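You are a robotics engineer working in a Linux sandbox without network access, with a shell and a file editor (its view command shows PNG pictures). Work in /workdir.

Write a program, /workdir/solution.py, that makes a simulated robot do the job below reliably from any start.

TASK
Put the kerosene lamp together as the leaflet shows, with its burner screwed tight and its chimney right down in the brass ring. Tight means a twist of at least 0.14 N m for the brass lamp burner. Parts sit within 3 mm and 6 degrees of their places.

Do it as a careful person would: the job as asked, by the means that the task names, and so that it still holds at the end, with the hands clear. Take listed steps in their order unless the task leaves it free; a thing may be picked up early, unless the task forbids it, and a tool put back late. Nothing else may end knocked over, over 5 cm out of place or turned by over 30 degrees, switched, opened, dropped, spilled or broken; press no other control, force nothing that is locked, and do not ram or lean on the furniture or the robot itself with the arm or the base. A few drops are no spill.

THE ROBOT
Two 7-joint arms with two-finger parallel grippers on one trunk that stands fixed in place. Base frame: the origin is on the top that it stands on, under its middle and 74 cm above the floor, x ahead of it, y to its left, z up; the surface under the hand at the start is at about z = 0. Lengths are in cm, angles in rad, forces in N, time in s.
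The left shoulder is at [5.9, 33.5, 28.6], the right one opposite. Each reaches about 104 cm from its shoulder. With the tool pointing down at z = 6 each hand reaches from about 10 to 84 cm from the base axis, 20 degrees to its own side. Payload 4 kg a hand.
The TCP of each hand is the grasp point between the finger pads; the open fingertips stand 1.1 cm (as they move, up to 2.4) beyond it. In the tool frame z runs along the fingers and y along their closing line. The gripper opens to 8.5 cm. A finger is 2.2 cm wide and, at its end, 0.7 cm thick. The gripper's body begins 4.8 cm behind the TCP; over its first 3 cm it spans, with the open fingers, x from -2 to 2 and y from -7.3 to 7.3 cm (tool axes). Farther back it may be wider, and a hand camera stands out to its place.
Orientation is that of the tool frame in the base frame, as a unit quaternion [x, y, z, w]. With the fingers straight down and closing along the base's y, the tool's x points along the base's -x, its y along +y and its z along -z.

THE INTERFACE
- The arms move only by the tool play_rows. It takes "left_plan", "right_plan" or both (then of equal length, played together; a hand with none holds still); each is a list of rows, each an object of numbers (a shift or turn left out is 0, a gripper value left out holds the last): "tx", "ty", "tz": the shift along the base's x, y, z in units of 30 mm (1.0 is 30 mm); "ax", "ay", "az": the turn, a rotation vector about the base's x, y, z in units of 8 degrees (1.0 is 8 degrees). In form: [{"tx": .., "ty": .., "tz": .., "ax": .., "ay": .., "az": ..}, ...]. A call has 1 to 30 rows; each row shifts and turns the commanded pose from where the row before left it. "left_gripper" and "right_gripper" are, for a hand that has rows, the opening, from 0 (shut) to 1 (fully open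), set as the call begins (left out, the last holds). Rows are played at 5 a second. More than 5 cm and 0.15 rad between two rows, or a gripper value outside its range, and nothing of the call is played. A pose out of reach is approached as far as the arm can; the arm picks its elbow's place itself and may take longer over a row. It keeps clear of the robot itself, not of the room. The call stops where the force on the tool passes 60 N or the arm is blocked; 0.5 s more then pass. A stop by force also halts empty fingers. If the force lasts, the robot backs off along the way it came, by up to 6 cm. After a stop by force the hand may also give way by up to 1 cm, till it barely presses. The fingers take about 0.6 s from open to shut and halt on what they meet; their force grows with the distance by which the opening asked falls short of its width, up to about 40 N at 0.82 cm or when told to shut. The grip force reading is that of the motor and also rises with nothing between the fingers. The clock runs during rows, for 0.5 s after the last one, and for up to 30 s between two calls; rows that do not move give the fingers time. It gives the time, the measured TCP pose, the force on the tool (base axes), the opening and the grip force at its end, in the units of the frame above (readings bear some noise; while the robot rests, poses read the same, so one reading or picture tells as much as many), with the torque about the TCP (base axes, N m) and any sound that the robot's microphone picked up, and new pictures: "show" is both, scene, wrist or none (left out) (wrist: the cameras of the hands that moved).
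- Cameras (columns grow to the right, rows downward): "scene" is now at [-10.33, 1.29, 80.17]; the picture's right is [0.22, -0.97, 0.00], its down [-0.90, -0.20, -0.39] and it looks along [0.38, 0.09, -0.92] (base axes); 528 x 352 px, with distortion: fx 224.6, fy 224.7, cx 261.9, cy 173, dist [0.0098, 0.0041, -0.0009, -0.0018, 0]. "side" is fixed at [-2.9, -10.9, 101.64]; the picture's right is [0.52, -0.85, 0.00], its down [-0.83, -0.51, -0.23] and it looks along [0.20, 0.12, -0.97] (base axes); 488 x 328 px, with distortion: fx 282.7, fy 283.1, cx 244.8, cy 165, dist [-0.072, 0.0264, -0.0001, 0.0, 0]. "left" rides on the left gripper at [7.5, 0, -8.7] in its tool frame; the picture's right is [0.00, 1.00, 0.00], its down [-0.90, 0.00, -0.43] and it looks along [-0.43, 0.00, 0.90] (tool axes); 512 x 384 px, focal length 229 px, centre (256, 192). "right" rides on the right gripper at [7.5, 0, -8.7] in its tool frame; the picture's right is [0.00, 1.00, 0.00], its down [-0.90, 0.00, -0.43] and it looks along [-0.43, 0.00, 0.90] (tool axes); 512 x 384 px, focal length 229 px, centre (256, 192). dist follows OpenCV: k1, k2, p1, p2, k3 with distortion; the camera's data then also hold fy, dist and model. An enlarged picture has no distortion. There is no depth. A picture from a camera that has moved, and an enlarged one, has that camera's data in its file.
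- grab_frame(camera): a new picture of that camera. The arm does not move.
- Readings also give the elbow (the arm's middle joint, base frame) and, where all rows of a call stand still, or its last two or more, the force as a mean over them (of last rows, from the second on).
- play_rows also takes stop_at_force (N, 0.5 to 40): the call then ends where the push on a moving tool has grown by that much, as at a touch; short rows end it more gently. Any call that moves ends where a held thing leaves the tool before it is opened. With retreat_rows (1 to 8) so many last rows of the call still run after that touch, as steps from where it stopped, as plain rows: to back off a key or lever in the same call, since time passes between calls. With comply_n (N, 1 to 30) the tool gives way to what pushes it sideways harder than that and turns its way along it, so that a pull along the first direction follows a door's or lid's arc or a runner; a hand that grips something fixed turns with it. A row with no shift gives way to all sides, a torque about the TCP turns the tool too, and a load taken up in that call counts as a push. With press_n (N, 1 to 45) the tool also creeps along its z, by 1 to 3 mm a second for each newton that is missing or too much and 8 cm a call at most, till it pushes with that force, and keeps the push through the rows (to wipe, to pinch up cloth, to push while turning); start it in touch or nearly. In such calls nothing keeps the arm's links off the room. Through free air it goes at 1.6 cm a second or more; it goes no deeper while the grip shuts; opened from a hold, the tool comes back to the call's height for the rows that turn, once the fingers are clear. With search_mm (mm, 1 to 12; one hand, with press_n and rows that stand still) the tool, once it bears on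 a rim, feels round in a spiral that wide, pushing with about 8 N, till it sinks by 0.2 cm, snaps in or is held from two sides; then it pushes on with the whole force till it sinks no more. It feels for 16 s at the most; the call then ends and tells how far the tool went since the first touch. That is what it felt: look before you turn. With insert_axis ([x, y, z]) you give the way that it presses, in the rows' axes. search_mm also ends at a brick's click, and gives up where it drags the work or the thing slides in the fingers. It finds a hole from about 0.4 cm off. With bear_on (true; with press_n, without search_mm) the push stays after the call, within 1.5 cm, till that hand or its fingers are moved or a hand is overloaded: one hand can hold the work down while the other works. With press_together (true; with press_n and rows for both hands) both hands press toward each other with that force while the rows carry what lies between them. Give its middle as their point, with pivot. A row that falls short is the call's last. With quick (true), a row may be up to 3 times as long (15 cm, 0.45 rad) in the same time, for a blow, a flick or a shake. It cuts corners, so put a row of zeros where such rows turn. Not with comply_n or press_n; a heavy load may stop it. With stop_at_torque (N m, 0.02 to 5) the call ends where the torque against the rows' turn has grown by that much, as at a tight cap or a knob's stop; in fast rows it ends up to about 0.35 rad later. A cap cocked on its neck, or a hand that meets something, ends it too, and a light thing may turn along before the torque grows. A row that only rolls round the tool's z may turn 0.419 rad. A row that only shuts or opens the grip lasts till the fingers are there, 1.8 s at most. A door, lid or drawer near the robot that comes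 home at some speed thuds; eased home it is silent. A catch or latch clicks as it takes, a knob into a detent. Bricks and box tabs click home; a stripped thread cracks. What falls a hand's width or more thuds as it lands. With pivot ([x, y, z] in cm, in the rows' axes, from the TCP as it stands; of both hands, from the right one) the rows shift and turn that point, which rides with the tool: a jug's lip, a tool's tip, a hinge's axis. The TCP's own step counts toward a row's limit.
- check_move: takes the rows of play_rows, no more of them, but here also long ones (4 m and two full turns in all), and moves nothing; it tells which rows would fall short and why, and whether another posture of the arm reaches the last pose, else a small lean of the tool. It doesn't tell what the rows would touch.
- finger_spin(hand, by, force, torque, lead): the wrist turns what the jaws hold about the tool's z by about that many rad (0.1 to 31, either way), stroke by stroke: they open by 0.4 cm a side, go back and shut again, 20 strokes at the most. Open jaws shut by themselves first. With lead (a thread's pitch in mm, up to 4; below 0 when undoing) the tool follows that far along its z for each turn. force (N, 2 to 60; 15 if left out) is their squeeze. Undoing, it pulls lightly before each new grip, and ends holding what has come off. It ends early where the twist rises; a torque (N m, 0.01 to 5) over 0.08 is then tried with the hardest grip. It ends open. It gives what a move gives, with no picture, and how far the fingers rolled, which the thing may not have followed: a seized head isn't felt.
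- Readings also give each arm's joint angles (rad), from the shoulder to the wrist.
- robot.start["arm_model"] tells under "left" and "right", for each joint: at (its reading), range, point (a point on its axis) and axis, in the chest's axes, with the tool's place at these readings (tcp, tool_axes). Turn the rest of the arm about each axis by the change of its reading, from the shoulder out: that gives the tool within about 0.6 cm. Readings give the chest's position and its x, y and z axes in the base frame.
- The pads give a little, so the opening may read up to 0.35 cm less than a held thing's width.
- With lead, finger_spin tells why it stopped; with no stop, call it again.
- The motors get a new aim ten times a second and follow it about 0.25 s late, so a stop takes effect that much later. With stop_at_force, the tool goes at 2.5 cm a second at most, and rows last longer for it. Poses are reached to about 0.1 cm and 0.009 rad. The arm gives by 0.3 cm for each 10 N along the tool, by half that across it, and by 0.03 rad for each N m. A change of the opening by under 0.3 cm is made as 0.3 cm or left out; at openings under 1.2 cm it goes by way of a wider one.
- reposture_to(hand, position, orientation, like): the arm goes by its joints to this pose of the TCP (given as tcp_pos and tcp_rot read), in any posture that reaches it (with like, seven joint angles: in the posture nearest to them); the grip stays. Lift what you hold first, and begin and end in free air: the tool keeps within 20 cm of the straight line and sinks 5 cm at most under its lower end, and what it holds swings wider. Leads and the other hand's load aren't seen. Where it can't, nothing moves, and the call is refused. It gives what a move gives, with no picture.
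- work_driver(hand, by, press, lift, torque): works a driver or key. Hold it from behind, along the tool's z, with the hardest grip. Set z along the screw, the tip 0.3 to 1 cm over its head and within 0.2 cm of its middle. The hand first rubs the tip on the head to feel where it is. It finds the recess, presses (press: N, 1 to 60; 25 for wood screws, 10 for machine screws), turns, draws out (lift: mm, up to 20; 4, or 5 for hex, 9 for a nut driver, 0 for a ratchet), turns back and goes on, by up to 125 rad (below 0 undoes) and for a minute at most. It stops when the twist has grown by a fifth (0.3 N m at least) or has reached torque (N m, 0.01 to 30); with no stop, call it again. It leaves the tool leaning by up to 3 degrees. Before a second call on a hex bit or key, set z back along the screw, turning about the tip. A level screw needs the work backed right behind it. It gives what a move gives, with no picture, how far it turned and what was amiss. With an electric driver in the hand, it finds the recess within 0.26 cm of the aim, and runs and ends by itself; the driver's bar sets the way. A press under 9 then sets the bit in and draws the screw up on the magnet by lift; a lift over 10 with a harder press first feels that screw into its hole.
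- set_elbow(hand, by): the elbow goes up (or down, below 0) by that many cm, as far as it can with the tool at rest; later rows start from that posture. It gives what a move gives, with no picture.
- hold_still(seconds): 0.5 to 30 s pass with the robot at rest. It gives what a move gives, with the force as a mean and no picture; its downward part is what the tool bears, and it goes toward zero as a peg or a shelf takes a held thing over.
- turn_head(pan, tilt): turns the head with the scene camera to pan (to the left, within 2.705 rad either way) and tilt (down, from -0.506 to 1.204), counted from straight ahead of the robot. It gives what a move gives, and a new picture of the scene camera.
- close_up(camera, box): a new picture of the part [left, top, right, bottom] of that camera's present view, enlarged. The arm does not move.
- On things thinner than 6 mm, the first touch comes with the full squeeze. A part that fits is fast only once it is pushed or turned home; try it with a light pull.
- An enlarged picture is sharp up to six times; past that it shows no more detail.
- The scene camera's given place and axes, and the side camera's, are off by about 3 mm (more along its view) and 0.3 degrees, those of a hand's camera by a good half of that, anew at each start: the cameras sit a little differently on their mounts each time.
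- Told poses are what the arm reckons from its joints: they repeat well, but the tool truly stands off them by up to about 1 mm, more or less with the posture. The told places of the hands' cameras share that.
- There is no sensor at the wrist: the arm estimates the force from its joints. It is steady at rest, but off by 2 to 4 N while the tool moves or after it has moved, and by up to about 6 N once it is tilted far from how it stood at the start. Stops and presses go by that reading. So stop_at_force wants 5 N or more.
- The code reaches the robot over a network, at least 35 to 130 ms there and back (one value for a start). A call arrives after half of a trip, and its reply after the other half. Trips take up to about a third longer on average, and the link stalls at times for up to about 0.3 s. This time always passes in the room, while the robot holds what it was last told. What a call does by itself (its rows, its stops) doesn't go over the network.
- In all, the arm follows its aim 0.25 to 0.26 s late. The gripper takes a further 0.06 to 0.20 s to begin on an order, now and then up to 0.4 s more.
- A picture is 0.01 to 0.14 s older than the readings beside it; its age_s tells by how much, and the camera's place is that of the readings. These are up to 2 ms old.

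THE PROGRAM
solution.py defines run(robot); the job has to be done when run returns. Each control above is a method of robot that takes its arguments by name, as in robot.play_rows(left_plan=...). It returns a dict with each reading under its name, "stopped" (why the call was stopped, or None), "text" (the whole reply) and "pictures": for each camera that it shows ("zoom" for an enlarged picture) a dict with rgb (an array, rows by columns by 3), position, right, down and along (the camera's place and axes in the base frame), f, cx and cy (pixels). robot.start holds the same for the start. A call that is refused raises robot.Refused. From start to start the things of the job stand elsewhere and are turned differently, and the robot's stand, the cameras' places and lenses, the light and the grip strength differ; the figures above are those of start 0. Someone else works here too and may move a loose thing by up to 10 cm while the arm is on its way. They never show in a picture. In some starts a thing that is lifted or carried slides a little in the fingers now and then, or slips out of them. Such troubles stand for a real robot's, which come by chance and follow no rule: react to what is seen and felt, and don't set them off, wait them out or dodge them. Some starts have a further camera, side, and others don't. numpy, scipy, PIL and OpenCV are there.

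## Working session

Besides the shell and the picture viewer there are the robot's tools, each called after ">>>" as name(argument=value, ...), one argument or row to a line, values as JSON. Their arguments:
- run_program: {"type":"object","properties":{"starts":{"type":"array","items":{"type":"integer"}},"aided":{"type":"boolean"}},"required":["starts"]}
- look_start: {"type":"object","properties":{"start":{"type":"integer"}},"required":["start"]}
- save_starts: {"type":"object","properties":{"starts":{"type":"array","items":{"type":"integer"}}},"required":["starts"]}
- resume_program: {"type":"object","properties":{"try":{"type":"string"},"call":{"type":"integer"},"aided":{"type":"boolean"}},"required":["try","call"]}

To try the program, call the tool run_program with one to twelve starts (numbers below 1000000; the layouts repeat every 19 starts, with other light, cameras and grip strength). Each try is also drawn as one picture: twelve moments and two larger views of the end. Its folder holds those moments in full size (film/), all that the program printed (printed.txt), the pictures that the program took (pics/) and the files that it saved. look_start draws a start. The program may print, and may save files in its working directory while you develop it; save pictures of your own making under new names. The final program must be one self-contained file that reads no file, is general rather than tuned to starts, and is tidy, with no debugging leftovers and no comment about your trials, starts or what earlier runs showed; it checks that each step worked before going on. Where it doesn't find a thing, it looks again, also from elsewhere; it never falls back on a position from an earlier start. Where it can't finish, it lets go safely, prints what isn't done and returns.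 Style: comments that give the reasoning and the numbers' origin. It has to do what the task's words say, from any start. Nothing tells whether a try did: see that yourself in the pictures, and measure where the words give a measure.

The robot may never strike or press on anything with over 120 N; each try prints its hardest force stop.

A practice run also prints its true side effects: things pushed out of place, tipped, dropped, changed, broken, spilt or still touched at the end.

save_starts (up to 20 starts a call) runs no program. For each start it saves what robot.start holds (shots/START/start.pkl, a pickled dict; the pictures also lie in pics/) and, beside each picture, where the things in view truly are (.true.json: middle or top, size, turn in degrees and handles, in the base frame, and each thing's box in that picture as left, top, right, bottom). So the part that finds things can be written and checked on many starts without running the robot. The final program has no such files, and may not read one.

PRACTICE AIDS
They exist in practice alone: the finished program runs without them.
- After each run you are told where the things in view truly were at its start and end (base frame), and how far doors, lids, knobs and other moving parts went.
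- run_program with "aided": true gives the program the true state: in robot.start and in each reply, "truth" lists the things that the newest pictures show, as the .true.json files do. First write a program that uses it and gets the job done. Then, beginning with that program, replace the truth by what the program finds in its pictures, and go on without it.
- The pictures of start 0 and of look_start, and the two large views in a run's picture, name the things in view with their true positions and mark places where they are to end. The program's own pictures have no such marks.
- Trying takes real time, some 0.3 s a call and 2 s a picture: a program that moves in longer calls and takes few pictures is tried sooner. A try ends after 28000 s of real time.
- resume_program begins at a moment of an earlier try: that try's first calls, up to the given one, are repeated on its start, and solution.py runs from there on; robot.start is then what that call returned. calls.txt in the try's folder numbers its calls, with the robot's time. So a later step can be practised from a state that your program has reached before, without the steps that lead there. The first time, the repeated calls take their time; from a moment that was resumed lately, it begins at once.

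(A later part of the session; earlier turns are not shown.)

```bash
cd /workdir; cat dev/p1_model.py dev/p2_body.py
```

```text
"""Put the kerosene lamp together: burner, wick, ring, dome and chimney, in the leaflet's order.

Lengths are in cm, angles in rad, forces in N, and places in the robot's base frame.
"""
from collections import Counter
from contextlib import suppress
from copy import copy
from dataclasses import dataclass, replace
from itertools import product

import cv2
import numpy as np
from scipy import ndimage
from scipy.spatial.transform import Rotation, Slerp

UP = np.array([0.0, 0.0, 1.0])
HANDS = ("left", "right")
YAWS = np.linspace(-np.pi, np.pi, 24, endpoint=False)


class Trouble(Exception):
    """A step did not work; the message says what was seen or felt."""


def other(hand):
    return HANDS[1 - HANDS.index(hand)]


def unit(v):
    return v / np.maximum(np.linalg.norm(v, axis=-1, keepdims=True), 1e-9)


def turn(axis, angle):
    """Rotation matrices about one axis, for one angle or an array of them."""
    angle = np.asarray(angle, float)
    vectors = angle.reshape(-1, 1) * np.asarray(axis, float)
    return Rotation.from_rotvec(vectors).as_matrix().reshape(angle.shape + (3, 3))


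def turn_between(a, b):
    """The rotation vector that takes orientation a to b."""
    return Rotation.from_matrix(b @ a.T).as_rotvec()


def righting(axis):
    """The shortest rotation that makes this axis upright."""
    normal = np.cross(axis, UP)
    return turn(unit(normal), np.arctan2(np.linalg.norm(normal), axis[2]))


def tool_axes(yaw, lean=0.0):
    """Fingers down, the camera looking along the heading yaw, the fingers leant that way.

    The lean is about the closing line, so the pads stay upright and hold a round part squarely.
    """
    return turn(UP, yaw) @ turn([0, -1, 0], lean) @ np.diag([-1.0, 1.0, -1.0])


def heading(axes):
    """The yaw of a tool, read from its closing line."""
    return np.arctan2(-axes[0, 1], axes[1, 1])


def slant(axes, axis=UP):
    """The lean that the tool has when this axis of a part is upright."""
    return np.arctan2(-axes[..., 0] @ axis, -axes[..., 2] @ axis)


def wrap(angle):
    return (angle + np.pi) % (2 * np.pi) - np.pi


def fingertip(gap):
    """How far the fingertips stand beyond the TCP: 1.1 cm open, 2.4 cm shut, on a 5.7 cm link."""
    return np.sqrt(5.715 ** 2 - (gap / 2 - 0.6) ** 2) - 3.283


# ---------------------------------------------------------------- the parts

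@dataclass
class Grip:
    width: float             # that the jaws read on the part
    opening: float           # of the jaws on their way down
    tips: float              # height of the fingertips over the part's foot
    skew: float = 0.0        # the tool's heading from the axis of a part that lies


@dataclass(eq=False)
class Part:
    """A turned part. Its sizes are measured in enlarged pictures and with the jaws."""
    name: str
    profile: list            # corners of its section: radius, height, 1 where an edge shows
    hues: tuple = ("pale",)  # the colours that it shows
    tilts: tuple = (0.0, np.pi)  # at which it lies still: on the faces of its hull that bear its weight
    rest: float = 0.0        # height of its foot where it stands at first
    seat: float = 0.0        # height of its foot on the lamp
    catch: float = 0.0       # this far over its seat it is already captive, and may be let go
    floor: float = 7.0       # on the lamp the fingertips have to stay above this
    grip: Grip = None
    spare: Grip = None       # only to take it elsewhere, if it lies too near to something for the other
    max_slant: float = 0.55  # of the tool to its axis, when it is set on the lamp
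    leans: tuple = (-1.2, 0.68)  # past these the wrist, or the camera, would touch the table beside it

    def __post_init__(self):
        self.profile = np.array(self.profile, float)
        self.radius, self.height = self.profile[:, :2].max(0)


BASE = Part("base", [
    (0, 0, 0), (4.6, 0, 0), (4.6, 0.5, 0), (2.5, 1.5, 0), (4.8, 4.5, 0), (4.2, 5.9, 0), (1.68, 7.0, 0),
    (1.7, 8.07, 1), (1.6, 8.2, 1), (1.3, 8.2, 1), (1.15, 8.04, 1), (1.12, 7.0, 0), (0, 7.0, 0)])
BURNER = Part("burner", [
    (0.45, 0, 1), (1.08, 0, 1), (1.08, 0.7, 1), (1.86, 0.75, 1), (1.8, 1.9, 1), (1.2, 1.9, 1), (1.2, 2.64, 1),
    (1.05, 2.8, 1), (0.75, 2.8, 1), (0.75, 4.1, 1), (0.59, 4.1, 1), (0.44, 3.9, 1)],
    hues=("brass",), tilts=(0.0, 0.76, 2.02, np.pi), rest=2.3, seat=8.15, catch=0.25,
    grip=Grip(3.75, 6.0, 0.9), spare=Grip(4.3, 6.4, 1.0, np.pi / 2))
WICK = Part("wick", [
    (0, 0, 0), (0.4, 0.24, 1), (0.4, 5.8, 0), (0.67, 5.8, 1), (0.67, 6.9, 0), (0.6, 7.0, 1), (0.4, 7.0, 1),
    (0.4, 7.5, 0), (0.31, 7.6, 1), (0, 7.6, 0)],
    hues=("pale", "brass"), tilts=(1.52,), rest=0.6, seat=5.8, catch=3.5, floor=11.6,
    grip=Grip(1.35, 3.6, 5.3), spare=Grip(0.9, 2.6, 1.2), max_slant=0.9)
RING = Part("ring", [
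    (1.28, 0, 1), (2.76, 0, 1), (2.89, 1.9, 1), (2.73, 1.9, 1), (2.55, 1.5, 0), (2.55, 0.3, 0), (1.24, 0.28, 1)],
    hues=("brass",), seat=9.4, catch=0.85, grip=Grip(5.7, 8.0, 0.3), max_slant=0.5)
# The dome is held on its straight skirt, and let go before the fingers get into the ring.
DOME = Part("dome", [
    (1.25, 0.12, 1), (1.37, 0, 1), (1.6, 0, 1), (1.6, 1.5, 1), (1.45, 2.4, 0), (1.05, 3.2, 1), (0.82, 3.2, 1),
    (1.2, 2.3, 0), (1.25, 1.5, 0)],
    tilts=(0.0, 1.73, np.pi), seat=9.7, catch=1.9, floor=11.3,
    grip=Grip(3.15, 5.4, 0.65), spare=Grip(3.3, 5.4, 0.65, np.pi / 2), max_slant=0.2)
CHIMNEY = Part("chimney", [
    (2.5, 0, 0), (2.5, 1.7, 0), (3.42, 4.7, 0), (3.47, 6.0, 0), (3.34, 7.02, 1), (3.23, 7.13, 1), (2.33, 10.0, 0),
    (1.9, 12.0, 0), (1.95, 13.58, 0), (2.0, 13.58, 1), (2.0, 14.0, 1), (1.69, 14.0, 1), (1.5, 0, 0)],
    tilts=(0.0, 1.76, np.pi), seat=9.7, catch=0.8,
    grip=Grip(3.85, 6.6, 11.7), spare=Grip(5.1, 7.6, 0.0), max_slant=0.5, leans=(-1.5, 1.2))
ORDER = (BURNER, WICK, RING, DOME, CHIMNEY)

BURNER_HOME = 7.5            # the burner's foot when its knurl bears on the neck
HOLDER = (6.0, 3.0, 3.0)     # half length, half width and height of the block for burner and wick
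HOLES = 6.0                  # between the two holes in it
NECK, BELLY = (1.7, 8.2), (4.8, 6.6)  # the base as cylinders: radius and height
HANDLE = (8.2, 6.6)          # likewise its handle, which may point any way
LEAFLET = (21.0, 19.3, 26.5)  # half width, depth and height of the board on its stand
LEAFLET_LEAN = np.radians(30)
CARRY = 15.5                 # clears the tallest loose thing, wherever someone may put it
BITE = 0.9                   # how far the fingertips reach past the middle of a grip


@dataclass
class Pose:
    """The middle of a part's foot, its axis, and the share of its edges that a picture bore out."""
    foot: np.ndarray
    axis: np.ndarray
    score: float = 0.0

    def at(self, height):
        return self.foot + self.axis * height

    def top(self, part):
        """Height of the part's highest point."""
        r, z, _ = part.profile.T
        return self.foot[2] + (z * self.axis[2] + r * np.linalg.norm(self.axis[:2])).max()

    def bottom(self, part):
        return -Pose(-self.foot, -self.axis).top(part)

    def tilt(self):
        return np.arccos(np.clip(self.axis[2], -1, 1))


def lowest_corner(axes):
    """From the middle of a fingertip to its lowest corner; it is 2.2 cm wide, less the rounding."""
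    return -0.9 * np.sign(np.round(axes[..., 2:, 0], 2)) * axes[..., 0]


def tip_drop(axes, gap):
    """How far the fingers reach below the TCP."""
    return -(fingertip(gap) * axes[..., 2] + lowest_corner(axes))[..., 2]


def grip_pose(grip, pose, axes, floor):
    """The TCP that puts the pads on the part's grip band, drawn back as far as the floor demands."""
    band, along = pose.at(grip.tips + BITE), axes[..., 2]
    corner = BITE * along + lowest_corner(axes)
    lack = np.maximum(floor + 0.2 - (band + corner)[..., 2:], 0)
    return band + corner * lack / corner[..., 2:] + along * (BITE - fingertip(grip.width))


# ---------------------------------------------------------------- the arms

FINGERS = 6                  # so many of an arm's spheres are fingers, which may come down to the table
MAX_ROLL = 2.75              # 0.3 short of the wrist's stop, as the elbow may be off its top


class Arm:
    """Shoulder, elbow and wrist as ball, hinge and ball; true to 2 mm, enough to plan with."""

    def __init__(self, start, hand):
        model = start["arm_model"][hand]
        points, axes = np.array(model["point"]), unit(np.array(model["axis"]))
        tcp = np.array(model["tcp"])
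        for i in range(6, -1, -1):  # undo each joint's reading: the arm then points straight up
            back = turn(axes[i], -model["at"][i])
            points[i + 1:] = (points[i + 1:] - points[i]) @ back.T + points[i]
            axes[i + 1:] = axes[i + 1:] @ back.T
            tcp = back @ (tcp - points[i]) + points[i]
        self.sign = np.sign(axes[range(7), [2, 1, 2, 1, 2, 1, 2]])
        self.shoulder = np.append(points[0, :2], points[1, 2]) + start["chest position"]
        self.links = np.diff([points[1, 2], points[3, 2], points[5, 2], tcp[2]])
        self.limits = np.array(model["range"])
        self.side = np.sign(self.shoulder[1])

    def forward(self, joints):
        """Elbow, wrist, TCP and tool axes for joint angles."""
        angles = joints * self.sign
        axes, place, places = np.eye(3), self.shoulder, []
        for i in range(7):
            axes = axes @ turn([0, i % 2, 1 - i % 2], angles[..., i])
            if i % 2:
                place = place + axes[..., 2] * self.links[i // 2]
                places.append(place)
        return (*places, axes @ np.diag([-1.0, -1.0, 1.0]))

    def posture(self, tcp, axes):
        """Joint angles with the elbow on top, and their least room to a limit (below 0: no reach)."""
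        upper, fore, hand = self.links
        reach = tcp - hand * axes[..., 2] - self.shoulder
        span = np.linalg.norm(reach, axis=-1)
        elbow = np.arccos(np.clip((span ** 2 - upper ** 2 - fore ** 2) / (2 * upper * fore), -1, 1))
        swing = np.arctan2(reach[..., 1], reach[..., 0])
        lift = np.arccos(reach[..., 2] / span) - np.arctan2(fore * np.sin(elbow), upper + fore * np.cos(elbow))
        forearm = turn(UP, swing) @ turn([0, 1, 0], lift + elbow)
        rest = np.swapaxes(forearm, -1, -2) @ axes @ np.diag([-1.0, -1.0, 1.0])
        twist = np.arctan2(rest[..., 1, 2], rest[..., 0, 2])
        bend = np.arccos(np.clip(rest[..., 2, 2], -1, 1))
        roll = np.arctan2(rest[..., 2, 1], -rest[..., 2, 0])
        joints = np.stack([swing, lift, 0 * lift, elbow, twist, bend, roll], -1) * self.sign
        room = np.minimum(joints - self.limits[:, 0], self.limits[:, 1] - joints)
        # Keep off a stretched elbow and a straight or folded-over wrist, where small moves need
        # wide swings. The roll's own limit is left to the caller.
        return joints, np.min([room[..., :6].min(-1), elbow - 0.4, bend - 0.15, 1.5 - np.abs(twist)], axis=0)

    def spheres(self, joints, gap):
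        """Centres and radii of spheres that cover fingers, gripper, camera, wrist and forearm."""
        elbow, wrist, tcp, axes = self.forward(joints)
        tip, y = fingertip(gap), gap / 2
        pairs = [(0, y + 0.5, tip - 0.9, 1.15), (0, y + 0.8, tip - 2.4, 1.3), (0, y + 1.3, tip - 4.3, 1.6),
                 (0, min(y + 2.4, 5.3), -4.3, 2.1), (0, 5.1, -6.8, 2.5), (0, 2.0, -7.3, 2.9),
                 (0, 2.6, -10.5, 3.6), (7.7, 1.0, -10.0, 2.9)]
        local = np.array([(x, s * y, z, r) for x, y, z, r in pairs for s in (-1, 1)]
                         + [(5.0, 0, -13.0, 3.0)] + [(0, 0, z, 5.0) for z in (-14.5, -19, -23.5, -28)])
        on_hand = tcp[..., None, :] + local[:, :3] @ np.swapaxes(axes, -1, -2)
        on_arm = wrist[..., None, :] + np.linspace(0, 1, 6)[:, None] * (elbow - wrist)[..., None, :]
        return np.concatenate([on_hand, on_arm], -2), np.append(local[:, 3], [6.0] * 6)


# ---------------------------------------------------------------- room to move

def outside(*beyond):
    """The distance to a body, from the distances beyond its faces; below 0 inside it."""
    return np.linalg.norm(np.maximum(beyond, 0), axis=0) + np.minimum(np.max(beyond, axis=0), 0)


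def seen_from(points, place):
    """The coordinates of points in the frame of a thing with this x, y and heading."""
    return np.moveaxis((points - [place[0], place[1], 0]) @ turn(UP, place[2]), -1, 0)


def to_cylinder(points, place, radius, top):
    return outside(np.linalg.norm(points[..., :2] - place[:2], axis=-1) - radius, points[..., 2] - top)


def to_rod(points, a, b, radius):
    a, line = np.asarray(a, float), np.subtract(b, a)
    share = np.clip((points - a) @ line / (line @ line), 0, 1)
    return np.linalg.norm(points - a - share[..., None] * line, axis=-1) - radius


def to_part(points, part, pose):
    height = (points - pose.foot) @ pose.axis
    beside = np.linalg.norm(np.cross(points - pose.foot, pose.axis), axis=-1)
    return outside(beside - part.radius, np.abs(height - part.height / 2) - part.height / 2)


def to_holder(points, holder):
    along, across, z = seen_from(points, holder)
    return outside(np.abs(along) - HOLDER[0], np.abs(across) - HOLDER[1], z - HOLDER[2])


def to_leaflet(points, leaflet):
    """Distance to the wedge under the board; leaflet is its lower edge's middle and heading."""
    half, depth, height = LEAFLET
    back, across, z = seen_from(points, leaflet)
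    face = z * np.sin(LEAFLET_LEAN) - back * np.cos(LEAFLET_LEAN)
    return outside(np.max([face, z - height, back - depth, -back], axis=0), np.abs(across) - half)


class World:
    """What is known of the table and the things on it."""

    def __init__(self, arms):
        self.arms = arms
        self.table = None        # outline of the top
        self.leaflet = None      # x, y and heading
        self.holder = None       # likewise
        self.pose = {}           # of the base, and of each part that is loose
        self.lost = {}           # where those that are missing were last; they may still be there
        self.fitted = {}         # the parts on the lamp, in order, with the heights of their feet

    def stack(self):
        """The lamp as it now stands: pairs of a part and the height of its foot."""
        return [(BASE, 0.0), *self.fitted.items()]

    def lose(self, part):
        if part in self.pose:
            self.lost[part] = self.pose.pop(part)

    def lamp_top(self):
        return max(z + part.height for part, z in self.stack())

    def over_table(self, place):
        """How far a place lies inside the table's edge."""
        return cv2.pointPolygonTest(self.table, (float(place[0]), float(place[1])), True)

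    def support(self, part):
        """What a loose part rests on, and the height that the fingertips have to stay above."""
        middle = self.pose[part].at(part.height / 2)
        if middle[2] > BASE.height and np.linalg.norm((middle - self.pose[BASE].foot)[:2]) < BASE.radius:
            return BASE, part.floor
        if middle[2] > HOLDER[2] and self.holder is not None and to_holder(middle * [1, 1, 0], self.holder) < 0:
            return HOLDER, HOLDER[2]
        return None, 0.0

    def distance(self, points, skip=()):
        """Distance from points to the nearest thing, leaving out those in skip."""
        # The head's stand: a foot with a bracket, and a pole that leans back to the head.
        near = [to_cylinder(points, np.array([-1.0, 0.0]), 6.5, 10.0),
                to_rod(points, (-3, 0, 8), (-12, 0, 72), 3.5), to_rod(points, (-14, 0, 80), (-12, 0, 80), 10.0)]
        near += [to_cylinder(points, arm.shoulder, 5.8, arm.shoulder[2] + 6) for arm in self.arms.values()]
        poses = {part: pose for part, pose in {**self.lost, **self.pose}.items() if part not in skip}
        near += [to_part(points, part, pose) for part, pose in poses.items() if part is not BASE]
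        if self.leaflet is not None:
            near.append(to_leaflet(points, self.leaflet))
        if self.holder is not None and HOLDER not in skip:
            near.append(to_holder(points, self.holder))
        if BASE in poses:
            sizes = [(part.radius, z + part.height) for part, z in self.fitted.items()] + [NECK, BELLY, HANDLE]
            near += [to_cylinder(points, poses[BASE].foot, *size) for size in sizes if size not in skip]
        return np.min(near, axis=0)

    def clearance(self, hand, joints, gap, skip=()):
        centres, radii = self.arms[hand].spheres(joints, gap)
        # The other arm can be swung aside, all but its upper arm, which stays about upright.
        column = to_cylinder(centres, self.arms[other(hand)].shoulder, 6.5, 75.0)
        free = np.minimum(self.distance(centres, skip), column) - radii
        return np.minimum(free.min(-1), 2 * (centres[..., 2] - radii)[..., FINGERS:].min(-1))

    def rate(self, hand, tcp, axes, gap, skip=(), least=0.2):
        """A cost for tool poses: low with room all round and at the joints, infinite if barred."""
        joints, room = self.arms[hand].posture(tcp, axes)
        room = np.minimum(room, MAX_ROLL - np.abs(joints[..., 6]))
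        free = self.clearance(hand, joints, gap, skip)
        cost = np.clip(1 - room / 0.3, 0, 1) ** 2 + 3 * np.clip(1 - free / 4.0, 0, 2) ** 2
        return np.where((room > 0.03) & (free > least), cost, np.inf)


# ---------------------------------------------------------------- moving

STILL = (np.zeros(3), np.zeros(3))


def eased(leg):
    """Poses along leg(s), s from 0 to 1, that start and end gently and keep to the rows' limits."""
    tcp, axes = leg(np.linspace(0, 1, 21))
    shift = np.linalg.norm(np.diff(tcp, axis=0), axis=1).max() * 20
    angle = Rotation.from_matrix(axes[1:] @ np.swapaxes(axes[:-1], 1, 2)).magnitude().max() * 20
    if shift < 0.01 and angle < 0.001:
        return []
    # Mid-way the easing runs at 1.5 times its mean pace; a row may be 5 cm and 0.15 rad at most.
    s = np.linspace(0, 1, int(np.ceil(1.5 * max(shift / 4.2, angle / 0.135))) + 2)[1:]
    return list(zip(*leg(s * s * (3 - 2 * s))))


def straight(tcp, axes, new_tcp, new_axes):
    """A leg along a straight line, with the shortest turn."""
    turning = Slerp([0, 1], Rotation.from_matrix([axes, new_axes]))
    return lambda s: (tcp + np.outer(s, new_tcp - tcp), turning(s).as_matrix())


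class Body:
    """The robot's controls and its latest readings."""

    def __init__(self, robot, world):
        self.robot, self.world = robot, world
        self.now = dict(robot.start)

    def call(self, control, **arguments):
        try:
            reply = getattr(self.robot, control)(**arguments)
        except self.robot.Refused as refusal:
            raise Trouble(f"{control} was refused: {refusal}") from refusal
        self.now.update(reply)
        return reply

    def pose(self, hand):
        return np.array(self.now[hand + "_tcp_pos"]), Rotation.from_quat(self.now[hand + "_tcp_rot"]).as_matrix()

    def gap(self, hand):
        return self.now[hand + "_finger_gap"]

    def joints(self, hand):
        return np.array(self.now[hand + "_joint angles"])

    def play(self, hand, steps, opening=None, **options):
        """Play steps of (shift, rotation vector); returns why they were stopped, or None."""
        if opening is not None:
            options[hand + "_gripper"] = float(opening / 8.5)
        rows = [dict(zip(("tx", "ty", "tz", "ax", "ay", "az"), map(float, [*shift / 3, *spin / np.radians(8)])))
                for shift, spin in steps]
        for first in range(0, len(rows), 30):
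            stopped = self.call("play_rows", **{hand + "_plan": rows[first:first + 30]}, **options)["stopped"]
            if stopped:
                return stopped
        return None

    def follow(self, hand, poses, **options):
        """Go through the poses from where the tool is read to be, which also takes up its sag."""
        poses = [self.pose(hand)] + poses
        return self.play(hand, [(b[0] - a[0], turn_between(a[1], b[1])) for a, b in zip(poses, poses[1:])], **options)

    def run(self, hand, legs, opening=None):
        """Follow legs through free air, and make sure of arriving."""
        poses = [pose for leg in legs for pose in eased(leg)]
        if not poses:
            return
        stopped = self.follow(hand, poses, opening=opening)
        tcp, axes = self.pose(hand)
        short = np.linalg.norm(poses[-1][0] - tcp) + 10 * np.linalg.norm(turn_between(axes, poses[-1][1]))
        if stopped or short > 1.5:
            raise Trouble(f"the {hand} hand stopped on its way: {stopped or 'out of reach'}")

    def move(self, hand, *places, axes=None):
        """Go in straight lines through these places."""
        poses = [self.pose(hand)]
        poses += [(place, poses[0][1] if axes is None else axes) for place in places]
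        self.run(hand, [straight(*a, *b) for a, b in zip(poses, poses[1:])])

    def rise(self, hand, height):
        """Go straight up as far as the arm reaches, and draw it in for the rest of the height."""
        arm, (tcp, axes) = self.world.arms[hand], self.pose(hand)
        if tcp[2] > height - 0.2:
            return
        above = np.linspace(tcp, np.append(tcp[:2], height), 30)
        inward = above[-1] + np.outer(np.arange(20), unit((arm.shoulder - tcp) * [1, 1, 0]))
        room = arm.posture(above, axes)[1]
        enough = min(room[0], 0.02)
        self.move(hand, above[np.cumprod(room >= enough).sum() - 1],
                  inward[np.minimum(arm.posture(inward, axes)[1], enough).argmax()])

    def feel(self, hand, shift, pace=0.3):
        """Shift the tool by pace cm a row until it touches something; tells whether it did."""
        count = int(np.ceil(np.linalg.norm(shift) / pace))
        # The force reading is off by up to 4 N in motion, so 7 N is the least that is sure.
        stopped = self.play(hand, [(shift / count, np.zeros(3))] * count, stop_at_force=7)
        if stopped and "left the tool" in stopped:
            raise Trouble(stopped)
        return bool(stopped)

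    def roll(self, hand, angle):
        """Turn an upright tool on the spot; such rows may be 0.42 rad each."""
        count = int(abs(angle) / 0.35) + 1
        if abs(angle) > 0.01 and (stopped := self.play(hand, [(np.zeros(3), UP * angle / count)] * count)):
            raise Trouble(f"the {hand} hand can't turn: {stopped}")

    def jaws(self, hand, opening):
        """Set the opening in cm, and wait for the fingers."""
        self.play(hand, [STILL], opening)

    def arc(self, hand, tcp, axes, new_tcp, new_axes, bulge):
        """A leg round the shoulder that turns the way the wrist's stop allows."""
        arm = self.world.arms[hand]
        out = np.array([tcp, new_tcp])[:, :2] - arm.shoulder[:2]
        radius, bearing = np.linalg.norm(out, axis=1), np.arctan2(out[:, 1], out[:, 0])
        swing = bearing[1] - bearing[0]
        roll = (arm.posture(new_tcp, new_axes)[0][6] - self.joints(hand)[6]) * arm.sign[6]
        yaw = heading(axes), heading(new_axes)
        spin = swing - roll + wrap(yaw[1] - yaw[0] - swing + roll)
        leaning = Slerp([0, 1], Rotation.from_matrix([turn(UP, -yaw[0]) @ axes, turn(UP, -yaw[1]) @ new_axes]))

        def leg(s):
            r = np.interp(s, [0, 1], radius) + bulge * np.sin(np.pi * s)
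            way = bearing[0] + s * swing
            places = np.c_[arm.shoulder[0] + r * np.cos(way), arm.shoulder[1] + r * np.sin(way),
                           np.interp(s, [0, 1], [tcp[2], new_tcp[2]])]
            return places, turn(UP, yaw[0] + s * spin) @ leaning(s).as_matrix()
        return leg

    def whole_arm(self, hand, joints):
        """Spheres that cover an arm from its shoulder on."""
        arm = self.world.arms[hand]
        centres, radii = arm.spheres(joints, self.gap(hand))
        upper = arm.shoulder + np.linspace(0, 1, 6)[:, None] * (centres[..., -1:, :] - arm.shoulder)
        return np.concatenate([centres, upper], -2), np.append(radii, [6.0] * 6)

    def between_arms(self, hand, joints, other_joints):
        """The least distance between this arm, in any of these postures, and the other one."""
        centres, radii = self.whole_arm(hand, joints)
        others, other_radii = self.whole_arm(other(hand), other_joints)
        apart = np.linalg.norm(centres[..., None, :] - others, axis=-1) - radii[:, None] - other_radii
        return apart.min()

    def route(self, hand, tcp, axes, load=None):
        """The lowest and most direct legs to a pose that leave room for the arm and its load."""
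        arm, (start, start_axes) = self.world.arms[hand], self.pose(hand)
        found = []
        for height, bulge in [(h, b) for h in (0, 26, 34, 42, 48) for b in (0, 7, -7, 14, -14)]:
            first, last = [np.append(p[:2], max(p[2], height)) for p in (start, tcp)]
            legs = (straight(start, start_axes, first, start_axes),
                    self.arc(hand, first, start_axes, last, axes, bulge), straight(last, axes, tcp, axes))
            places, turns = map(np.concatenate, zip(*[way(np.linspace(0, 1, n)) for way, n in zip(legs, (6, 30, 6))]))
            joints, room = arm.posture(places, turns)
            free = self.world.clearance(hand, joints, self.gap(hand))
            if load:
                spine = load.pose(places, turns).at(np.linspace(0, load.part.height, 5)[:, None, None])
                free = np.minimum(free, self.world.distance(spine).min(0) - load.part.radius + 2.0)
            # Neither end can be changed, so the room that is asked for grows from theirs to 4 cm.
            asked = np.minimum(*(free[end] + 0.2 * np.linalg.norm(places - places[end], axis=1) for end in (0, -1)))
            lack = (np.minimum(asked, 4.0) - free).max() + 50 * (min(0.03, room[0]) - min(0.03, room.min()))
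            barred = free.min() < min(free[0], free[-1], 0) - 0.5
            found.append((barred, max(lack, 0.3) + 0.01 * (height + 1.5 * abs(bulge)), legs, joints))
            if found[-1][1] <= 0.3:
                break
        barred, _, legs, joints = min(found, key=lambda way: way[:2])
        if barred:
            raise Trouble(f"the {hand} hand has no free way")
        return legs, joints

    def travel(self, hand, tcp, axes, load=None, opening=None, ask_room=True):
        """Go to a pose over the things, with the other arm out of the way."""
        legs, joints = self.route(hand, tcp, axes, load)
        if ask_room:
            self.make_room(hand, joints)
        self.run(hand, legs, opening)

    def parking(self, hand, bearing, radius=31.0):
        """A pose well over the leaflet, with the wrist at mid-roll and the camera on the outside."""
        place = self.world.arms[hand].shoulder + radius * np.array([np.cos(bearing), np.sin(bearing), 0])
        return np.append(place[:2], 42.0), tool_axes(bearing + np.pi)

    def park_choices(self, hand):
        """Parking poses that are safe, each with its joint angles."""
        for bearing in np.arange(-1.6, 1.61, 0.2):
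            for radius in (27.0, 35.0, 45.0):
                pose = self.parking(hand, bearing, radius)
                joints = self.world.arms[hand].posture(*pose)[0]
                # Past the table's edge there may be a wall; the camera stands out by 10.6 cm.
                if self.world.over_table(pose[0]) > 8 and self.world.clearance(hand, joints, 8.5) > 3:
                    yield pose, joints

    def park(self, hand, bearing=0.0, load=None):
        """Take a hand up, as nearly as may be at this bearing from its shoulder."""
        swing = bearing * self.world.arms[hand].sign[0]
        pose, joints = min(self.park_choices(hand), key=lambda choice: abs(choice[1][0] - swing) + abs(choice[1][1]))
        self.travel(hand, *pose, load)
        # The arm drifts from the planned posture as it works. Here the upper arm stands upright,
        # so it turns back on the spot.
        if abs(self.joints(hand)[2]) > 0.4 and not load:
            with suppress(Trouble):  # if it is refused, the drifted posture will do
                self.call("reposture_to", hand=hand, position=pose[0].tolist(), like=joints.tolist(),
                          orientation=Rotation.from_matrix(pose[1]).as_quat().tolist())

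    def make_room(self, hand, joints):
        """Swing the other arm aside if this one would come near it in any of these postures."""
        idle = other(hand)
        present = self.between_arms(hand, joints, self.joints(idle))
        if present > 6:
            return
        choices = [(self.between_arms(hand, joints, parked), parked, pose) for pose, parked in self.park_choices(idle)]
        apart, _, pose = max(choices, key=lambda choice: min(choice[0], 14.0) - abs(choice[1][0]))
        if apart > present + 1:
            self.travel(idle, *pose, ask_room=False)
```

```bash
cd /workdir; cat dev/p3a_fit.py
```

```text
# ---------------------------------------------------------------- fitting shapes to pictures

@dataclass
class Camera:
    """A pinhole camera; the rows of axes are the picture's right, down and along."""
    origin: np.ndarray
    axes: np.ndarray
    f: float
    centre: np.ndarray
    size: np.ndarray

    @staticmethod
    def of(picture, shrink=1.0):
        return Camera(np.array(picture["position"], float),
                      np.array([picture["right"], picture["down"], picture["along"]], float), picture["f"] * shrink,
                      np.array([picture["cx"], picture["cy"]]) * shrink - 0.5,
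                      np.round(np.array(picture["rgb"].shape[1::-1]) * shrink).astype(int))

    def project(self, points):
        local = (points - self.origin) @ self.axes.T
        return self.centre + self.f * local[..., :2] / np.maximum(local[..., 2:], 0.1)

    def rays(self, pixels):
        flat = (pixels - self.centre) / self.f
        return np.concatenate([flat, np.ones_like(flat[..., :1])], -1) @ self.axes

    def at_height(self, pixels, height):
        rays = self.rays(pixels)
        return self.origin + rays * (height - self.origin[2]) / np.minimum(rays[..., 2:], -0.01)

    def put(self, pose, height, pixel):
        """The pose, shifted level until the point at this height on its axis shows at the pixel."""
        point = pose.at(height)
        return Pose(pose.foot + self.at_height(pixel, point[2]) - point, pose.axis)

    def scale(self, point):
        """Pixels to a cm at this point."""
        return self.f / max((point - self.origin) @ self.axes[2], 1.0)

    def shows(self, pixels):
        return ((pixels >= 2) & (pixels < self.size - 3)).all(-1)


class View(Camera):
    """An enlarged picture, which has no distortion, with its edges."""

    def __init__(self, picture, shrink=1.0):
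        super().__init__(**vars(Camera.of(picture, shrink)))
        self.picture = picture
        self.rgb = cv2.resize(picture["rgb"].astype(np.float32), None, fx=shrink, fy=shrink,
                              interpolation=cv2.INTER_AREA)
        # Square roots even out the grain, and give an edge in the shade nearly its full worth.
        smooth = cv2.GaussianBlur(np.sqrt(self.rgb + 4), (0, 0), max(1.2 * shrink, 0.8))
        dx, dy = (cv2.Sobel(smooth, -1, *order, scale=1 / 8) for order in ((1, 0), (0, 1)))
        xx, xy, yy = (dx * dx).sum(2), (dx * dy).sum(2), (dy * dy).sum(2)
        self.tensor = np.dstack([xx, xy, yy])
        # For each of 8 directions, how surely an edge runs through each pixel, from 0 to 1.
        # An edge counts as it stands out from the grain and from the clutter round it.
        whole = np.sqrt(xx + yy) + 1e-6
        worth = np.minimum(whole / (cv2.GaussianBlur(whole, (0, 0), 2.5) + 2 * np.median(whole) + 0.02), 1)
        self.edges = [worth * ((xx * np.cos(a) ** 2 + xy * np.sin(2 * a) + yy * np.sin(a) ** 2) / whole ** 2) ** 3
                      for a in np.arange(8, dtype=np.float32) * np.pi / 8]

    def coarse(self, point):
        """The same picture at 10 pixels to a cm, where a rough guess at a pose still fits."""
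        return View(self.picture, min(10 / self.scale(point), 1.0))

    def trace(self, points, tangents):
        """The pixels of points on edges, and the unit normals of those edges in the picture."""
        pixels = self.project(points)
        along = unit(self.project(points + 0.01 * tangents) - pixels)
        return pixels, along[:, ::-1] * [1, -1]

    def nearest_edges(self, pixels, normals, reach):
        """How far along each normal the best edge lies, in pixels, and how sure it is, from 0 to 1."""
        steps = np.arange(-np.ceil(reach) - 1, np.ceil(reach) + 2)
        lines = (pixels[:, None] + steps[:, None] * normals[:, None]).astype(np.float32)
        xx, xy, yy = np.moveaxis(cv2.remap(self.tensor, lines, None, cv2.INTER_LINEAR), -1, 0)
        x, y = normals[:, :1], normals[:, 1:]
        across, whole = np.sqrt(np.maximum(xx * x * x + 2 * xy * x * y + yy * y * y, 0)), np.sqrt(xx + yy) + 1e-6
        before, at, after = across[:, :-2], across[:, 1:-1], across[:, 2:]
        # The grain has gradients of about 0.05; an edge has to be a peak, and run the right way.
        sure = at ** 2 / (at ** 2 + 0.12 ** 2) * (at / whole[:, 1:-1]) ** 6 * ((at >= before) & (at > after))
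        pick = np.arange(len(pixels)), (sure * np.exp(-(steps[1:-1] / reach) ** 2)).argmax(1)
        between = 0.5 * (before - after)[pick] / np.minimum((before - 2 * at + after)[pick], -1e-6)
        return steps[1:-1][pick[1]] + np.clip(between, -0.5, 0.5), sure[pick] * self.shows(pixels)


class Shape:
    """A part as the circles and outlines that a camera can see of it."""
    CELL = 0.02

    def __init__(self, part, height=0.0, stack=()):
        """The part's foot is at this height; stack holds pairs of a part that may hide it, and its height."""
        corners, shown = part.profile[:, :2] + [0, height], part.profile[:, 2] > 0
        self.circles = corners[shown]
        self.walls = [corners[i:i + 2] for i in np.nonzero(shown[:-1] | shown[1:])[0]
                      if corners[i + 1, 1] > corners[i, 1] + 0.25]
        self.radius, self.middle = self.circles[:, 0].max(), self.circles[:, 1].mean()
        section = np.zeros((1300, 260), np.uint8)
        for each, z in [(part, height), *stack]:
            cv2.fillPoly(section, [np.round((each.profile[:, :2] + [0, z + 0.1]) / self.CELL).astype(np.int32)], 1)
        self.section = cv2.erode(section, np.ones((5, 5)))  # so that an edge doesn't hide itself

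    def edges(self, eye, pose, spacing):
        """Points on the edges that are in sight of eye, and their tangents."""
        height = (eye - pose.foot) @ pose.axis
        out = eye - pose.at(height) + 1e-4 * np.cross(pose.axis, [0.6, 0.8, 0.1])
        frame, away = np.array([unit(out), np.cross(pose.axis, unit(out)), pose.axis]), np.linalg.norm(out)
        rows = []  # radius, angle and height; the tangent outward, round and up
        for r, z in self.circles:
            count = int(2 * np.pi * r / spacing) + 4
            rows += [(r, (i + 0.5) * 2 * np.pi / count, z, 0, 1, 0) for i in range(count)]
        for (r, z), high in self.walls:
            dr, dz = high - (r, z)
            cosine = (r + dr / dz * (height - z)) / away  # where the line of sight grazes the wall
            if abs(cosine) < 0.98:
                count = int(np.hypot(dr, dz) * away / np.hypot(away, height - z) / spacing) + 1
                rows += [(r + s * dr, side * np.arccos(cosine), z + s * dz, dr, 0, dz)
                         for s in np.arange(0.5, count) / count for side in (-1, 1)]
        r, angle, z, dr, around, dz = np.array(rows).T
        cos, sin = np.cos(angle), np.sin(angle)
        points, tangents = np.c_[r * cos, r * sin, z], np.c_[dr * cos - around * sin, dr * sin + around * cos, dz]
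        path = points[:, None] + unit([away, 0, height] - points)[:, None] * np.linspace(0.22, 2.8, 56)[:, None] ** 2
        cells = np.stack([path[..., 2] + 0.1, np.hypot(path[..., 0], path[..., 1])], -1) / self.CELL
        row, column = np.moveaxis(np.clip(cells.astype(int), 0, np.subtract(self.section.shape, 1)), -1, 0)
        seen = ~self.section[row, column].any(1)
        seen[seen.argmax()] = True  # never none at all
        return pose.foot + points[seen] @ frame, unit(tangents[seen]) @ frame


def slide(view, shape, guess, reach):
    """Slide the shape's edges over the picture, by up to reach cm; the best pose at the same height."""
    scale = view.scale(guess.at(shape.middle))
    points, tangents = shape.edges(view.origin, guess, 4 / scale)
    pixels, normals = view.trace(points, tangents)
    span = int(reach * scale) + 1
    votes = np.zeros((2 * span + 1, 2 * span + 1), np.float32)
    directions = np.round(np.arctan2(normals[:, 1], normals[:, 0]) * 8 / np.pi).astype(int) % 8
    for (u, v), direction in zip((np.round(pixels).astype(int) - span).tolist(), directions):
        window = view.edges[direction][max(v, 0):max(v + 2 * span + 1, 0), max(u, 0):max(u + 2 * span + 1, 0)]
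        votes[max(-v, 0):, max(-u, 0):][:window.shape[0], :window.shape[1]] += window
    _, best, _, shift = cv2.minMaxLoc(votes)
    middle = points.mean(0)
    moved = view.at_height(view.project(middle) + shift - span, middle[2]) - middle
    return Pose(guess.foot + moved, guess.axis, best / len(points))


def refine(view, shape, pose, rise, tilt):
    """Draw the shape onto the picture's edges; rise and tilt say how far it may be off in those."""
    scale = view.scale(pose.at(shape.middle))
    slack, off = np.array([9, 9, rise, tilt, tilt, tilt]), np.zeros(6)
    for reach in (0.14, 0.11, 0.08, 0.06, 0.05, 0.04, 0.04, 0.04):
        reach = max(reach * scale, 2.0)
        points, tangents = shape.edges(view.origin, pose, 5 / scale)
        pixels, normals = view.trace(points, tangents)
        miss, sure = view.nearest_edges(pixels, normals, reach)
        middle = points.mean(0)
        # How each edge moves along its normal with a shift, and with a turn about the middle.
        sway = np.stack([((view.project(points + 0.01 * e) - pixels) * normals).sum(1) * 100 for e in np.eye(3)], 1)
        sway = np.c_[sway, np.cross(points - middle, sway)]
        step = np.zeros(6)
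        for _ in range(4):
            # Neighbouring points err together, so all of them count as about 30 of 0.01 cm each.
            weight = sure / (1 + ((miss - sway @ step) / (0.4 * reach)) ** 2) ** 2
            weight *= 30 / len(points) / (0.01 * scale + 0.3) ** 2
            step = np.linalg.solve((sway.T * weight) @ sway + np.diag(slack ** -2.0),
                                   (sway.T * weight) @ miss - off / slack ** 2)
        turning = Rotation.from_rotvec(step[3:]).as_matrix()
        pose, off = Pose(middle + turning @ (pose.foot - middle) + step[:3], turning @ pose.axis), off + step
    pose.score = (sure / (1 + ((miss - sway @ step) / (0.6 * reach)) ** 4)).mean()
    return pose


def best_first(poses):
    return sorted(poses, key=lambda pose: -pose.score)


def fit(view, shape, guess, reach, rise, tilt):
    """The best pose within reach cm of the guess, across the line of sight."""
    sight = guess.at(shape.middle) - view.origin
    # A thin rim has two edges, and a shape of slightly the wrong size settles on the wrong one.
    # So start from several depths, each 0.07 cm larger in radius than the next.
    step = sight * 0.07 / shape.radius
    count = int(1.5 * rise / np.linalg.norm(step) + 0.5)
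    starts = [slide(view, shape, Pose(guess.foot + step * i, guess.axis), reach) for i in range(-count, count + 1)]
    return best_first(refine(view, shape, start, rise, tilt) for start in best_first(starts)[:3])[0]


def identify(view, shape, guesses, reach, rise):
    """Of several ways that a shape may lie, the one that fits best."""
    coarse = view.coarse(guesses[0].at(shape.middle))
    rough = best_first(slide(coarse, shape, guess, reach) for guess in guesses)[:8]
    rough = best_first(refine(coarse, shape, pose, rise, 0.15) for pose in rough)[:5]
    return best_first(fit(view, shape, pose, 0.3, rise, 0.1) for pose in rough)[0]


def search(view, shape, heights, mask):
    """Likely poses of a shape that stands at one of the heights, going by the edges within a mask."""
    view, found = copy(view), []
    view.edges = [edges * mask for edges in view.edges]
    # The shape looks much the same over 8 degrees of view, so slide it within cells of that size.
    columns, rows = (np.linspace(0, n, int(n / (0.14 * view.f)) + 2).astype(int) for n in view.size)
    for left, right in zip(columns, columns[1:]):
        for top, bottom in zip(rows, rows[1:]):
            pixel = np.array([left + right, top + bottom]) / 2
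            guesses = [view.put(Pose(UP * height, UP), shape.middle, pixel) for height in heights]
            scale = view.scale(guesses[0].at(shape.middle))
            # Under 5 pixels to a cm is too coarse, and under 1 cm2 of mask too little.
            if scale > 5 and mask[top:bottom, left:right].sum() > scale ** 2:
                found += [slide(view, shape, guess, 0.077 * view.f / scale) for guess in guesses]
    return found


# ---------------------------------------------------------------- parts that lie any way

# Mean hues, as log(red / green) and log(green / blue); cameras and light shift them by under 0.08.
HUES = {"table": (-0.25, -0.21), "pale": (-0.04, 0.0), "wood": (0.26, 0.34), "green": (-0.45, 0.3),
        "brass": (0.25, 0.8)}


def centroid(mask):
    moments = cv2.moments(mask.astype(np.uint8), True)
    return np.array([moments["m10"], moments["m01"]]) / max(moments["m00"], 1)


@dataclass
class Patch:
    """Pixels of one colour; free are all those at which something known isn't in the way."""
    mask: np.ndarray
    free: np.ndarray

    def overlap(self, mask):
        return np.count_nonzero(self.mask & mask) / np.count_nonzero(self.mask | mask & self.free)


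def patches(view, part, free):
    """The patches, among the free pixels, that have a part's colours and about its size."""
    smooth = cv2.GaussianBlur(view.rgb, (0, 0), 0.8) + 8
    hue, grey = -np.diff(np.log(smooth), axis=2), smooth.mean(2)
    names = np.array(list(HUES))[np.linalg.norm(hue[..., None, :] - list(HUES.values()), axis=-1).argmin(-1)]
    # Deep shadows and the fingers have no colour either, but they are dark.
    coloured = np.isin(names, part.hues) & ((names != "pale") | (grey > 0.6 * np.median(grey)))
    coloured = ndimage.binary_closing(ndimage.binary_opening(coloured, np.ones((3, 3))), iterations=2)
    labels, count = ndimage.label(ndimage.binary_fill_holes(coloured & free))
    for mask in (labels == label for label in range(1, count + 1)):
        area = mask.sum() / view.scale(view.at_height(centroid(mask), 1.5)) ** 2
        # If the colour goes on beyond much of its rim, it is only the fringe of something known.
        if (0.5 < area / part.radius / max(part.height, 2 * part.radius) < 3
                and coloured[ndimage.binary_dilation(mask) & ~mask].mean() < 0.4):
            yield Patch(mask, free)


def silhouette(view, part, pose):
    r, z, _ = part.profile.T
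    circle = np.c_[np.cos(YAWS), np.sin(YAWS), 0 * YAWS] @ righting(pose.axis)
    pixels = view.project(pose.at(z[:, None, None]) + r[:, None, None] * circle)
    mask = np.zeros(view.size[::-1], np.uint8)
    for band in np.round(8 * np.concatenate([pixels[:-1], pixels[1:]], axis=1)).astype(np.int32):
        cv2.fillConvexPoly(mask, cv2.convexHull(band), 1, shift=3)
    return mask.view(bool)


def merit(view, part, patch, pose):
    """The pose, scored by both its edges and how it covers the patch."""
    score = (pose.score + patch.overlap(silhouette(view, part, pose))) / 2
    if pose.bottom(part) < 1.5:  # one picture hardly tells a tilt toward the camera, but few are likely
        score -= 0.08 * min(np.abs(pose.tilt() - part.tilts).min() / 0.25, 1.0)
    # Standing, steel and glass show the table's own hue, and only their edges tell.
    return replace(pose, score=max(score, pose.score * (pose.tilt() < 0.14)))


def lay(view, part, patch, floors):
    """The eight likeliest ways for a part that shows as this patch to rest at one of these heights."""
    shape, middle, poses, chosen = Shape(part), centroid(patch.mask), [], []
    for i in range(600):  # a sunflower's spiral spreads the directions evenly, 8 degrees apart
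        axis = (turn(UP, 2.39996 * i) @ turn([0, 1, 0], np.arccos(1 - (i + 0.5) / 300)))[:, 2]
        for floor in floors:
            pose = view.put(Pose(UP * (floor - Pose(0 * UP, axis).bottom(part)), axis), part.height / 2, middle)
            pose = view.put(pose, part.height / 2, 2 * middle - centroid(silhouette(view, part, pose)))
            poses.append(merit(view, part, patch, pose))
    for pose in best_first(merit(view, part, patch, slide(view, shape, pose, 0.4)) for pose in best_first(poses)[:200]):
        if len(chosen) < 8 and all(pose.axis @ old.axis < 0.97 or abs(pose.foot - old.foot)[2] > 2 for old in chosen):
            chosen.append(pose)
    return chosen
```

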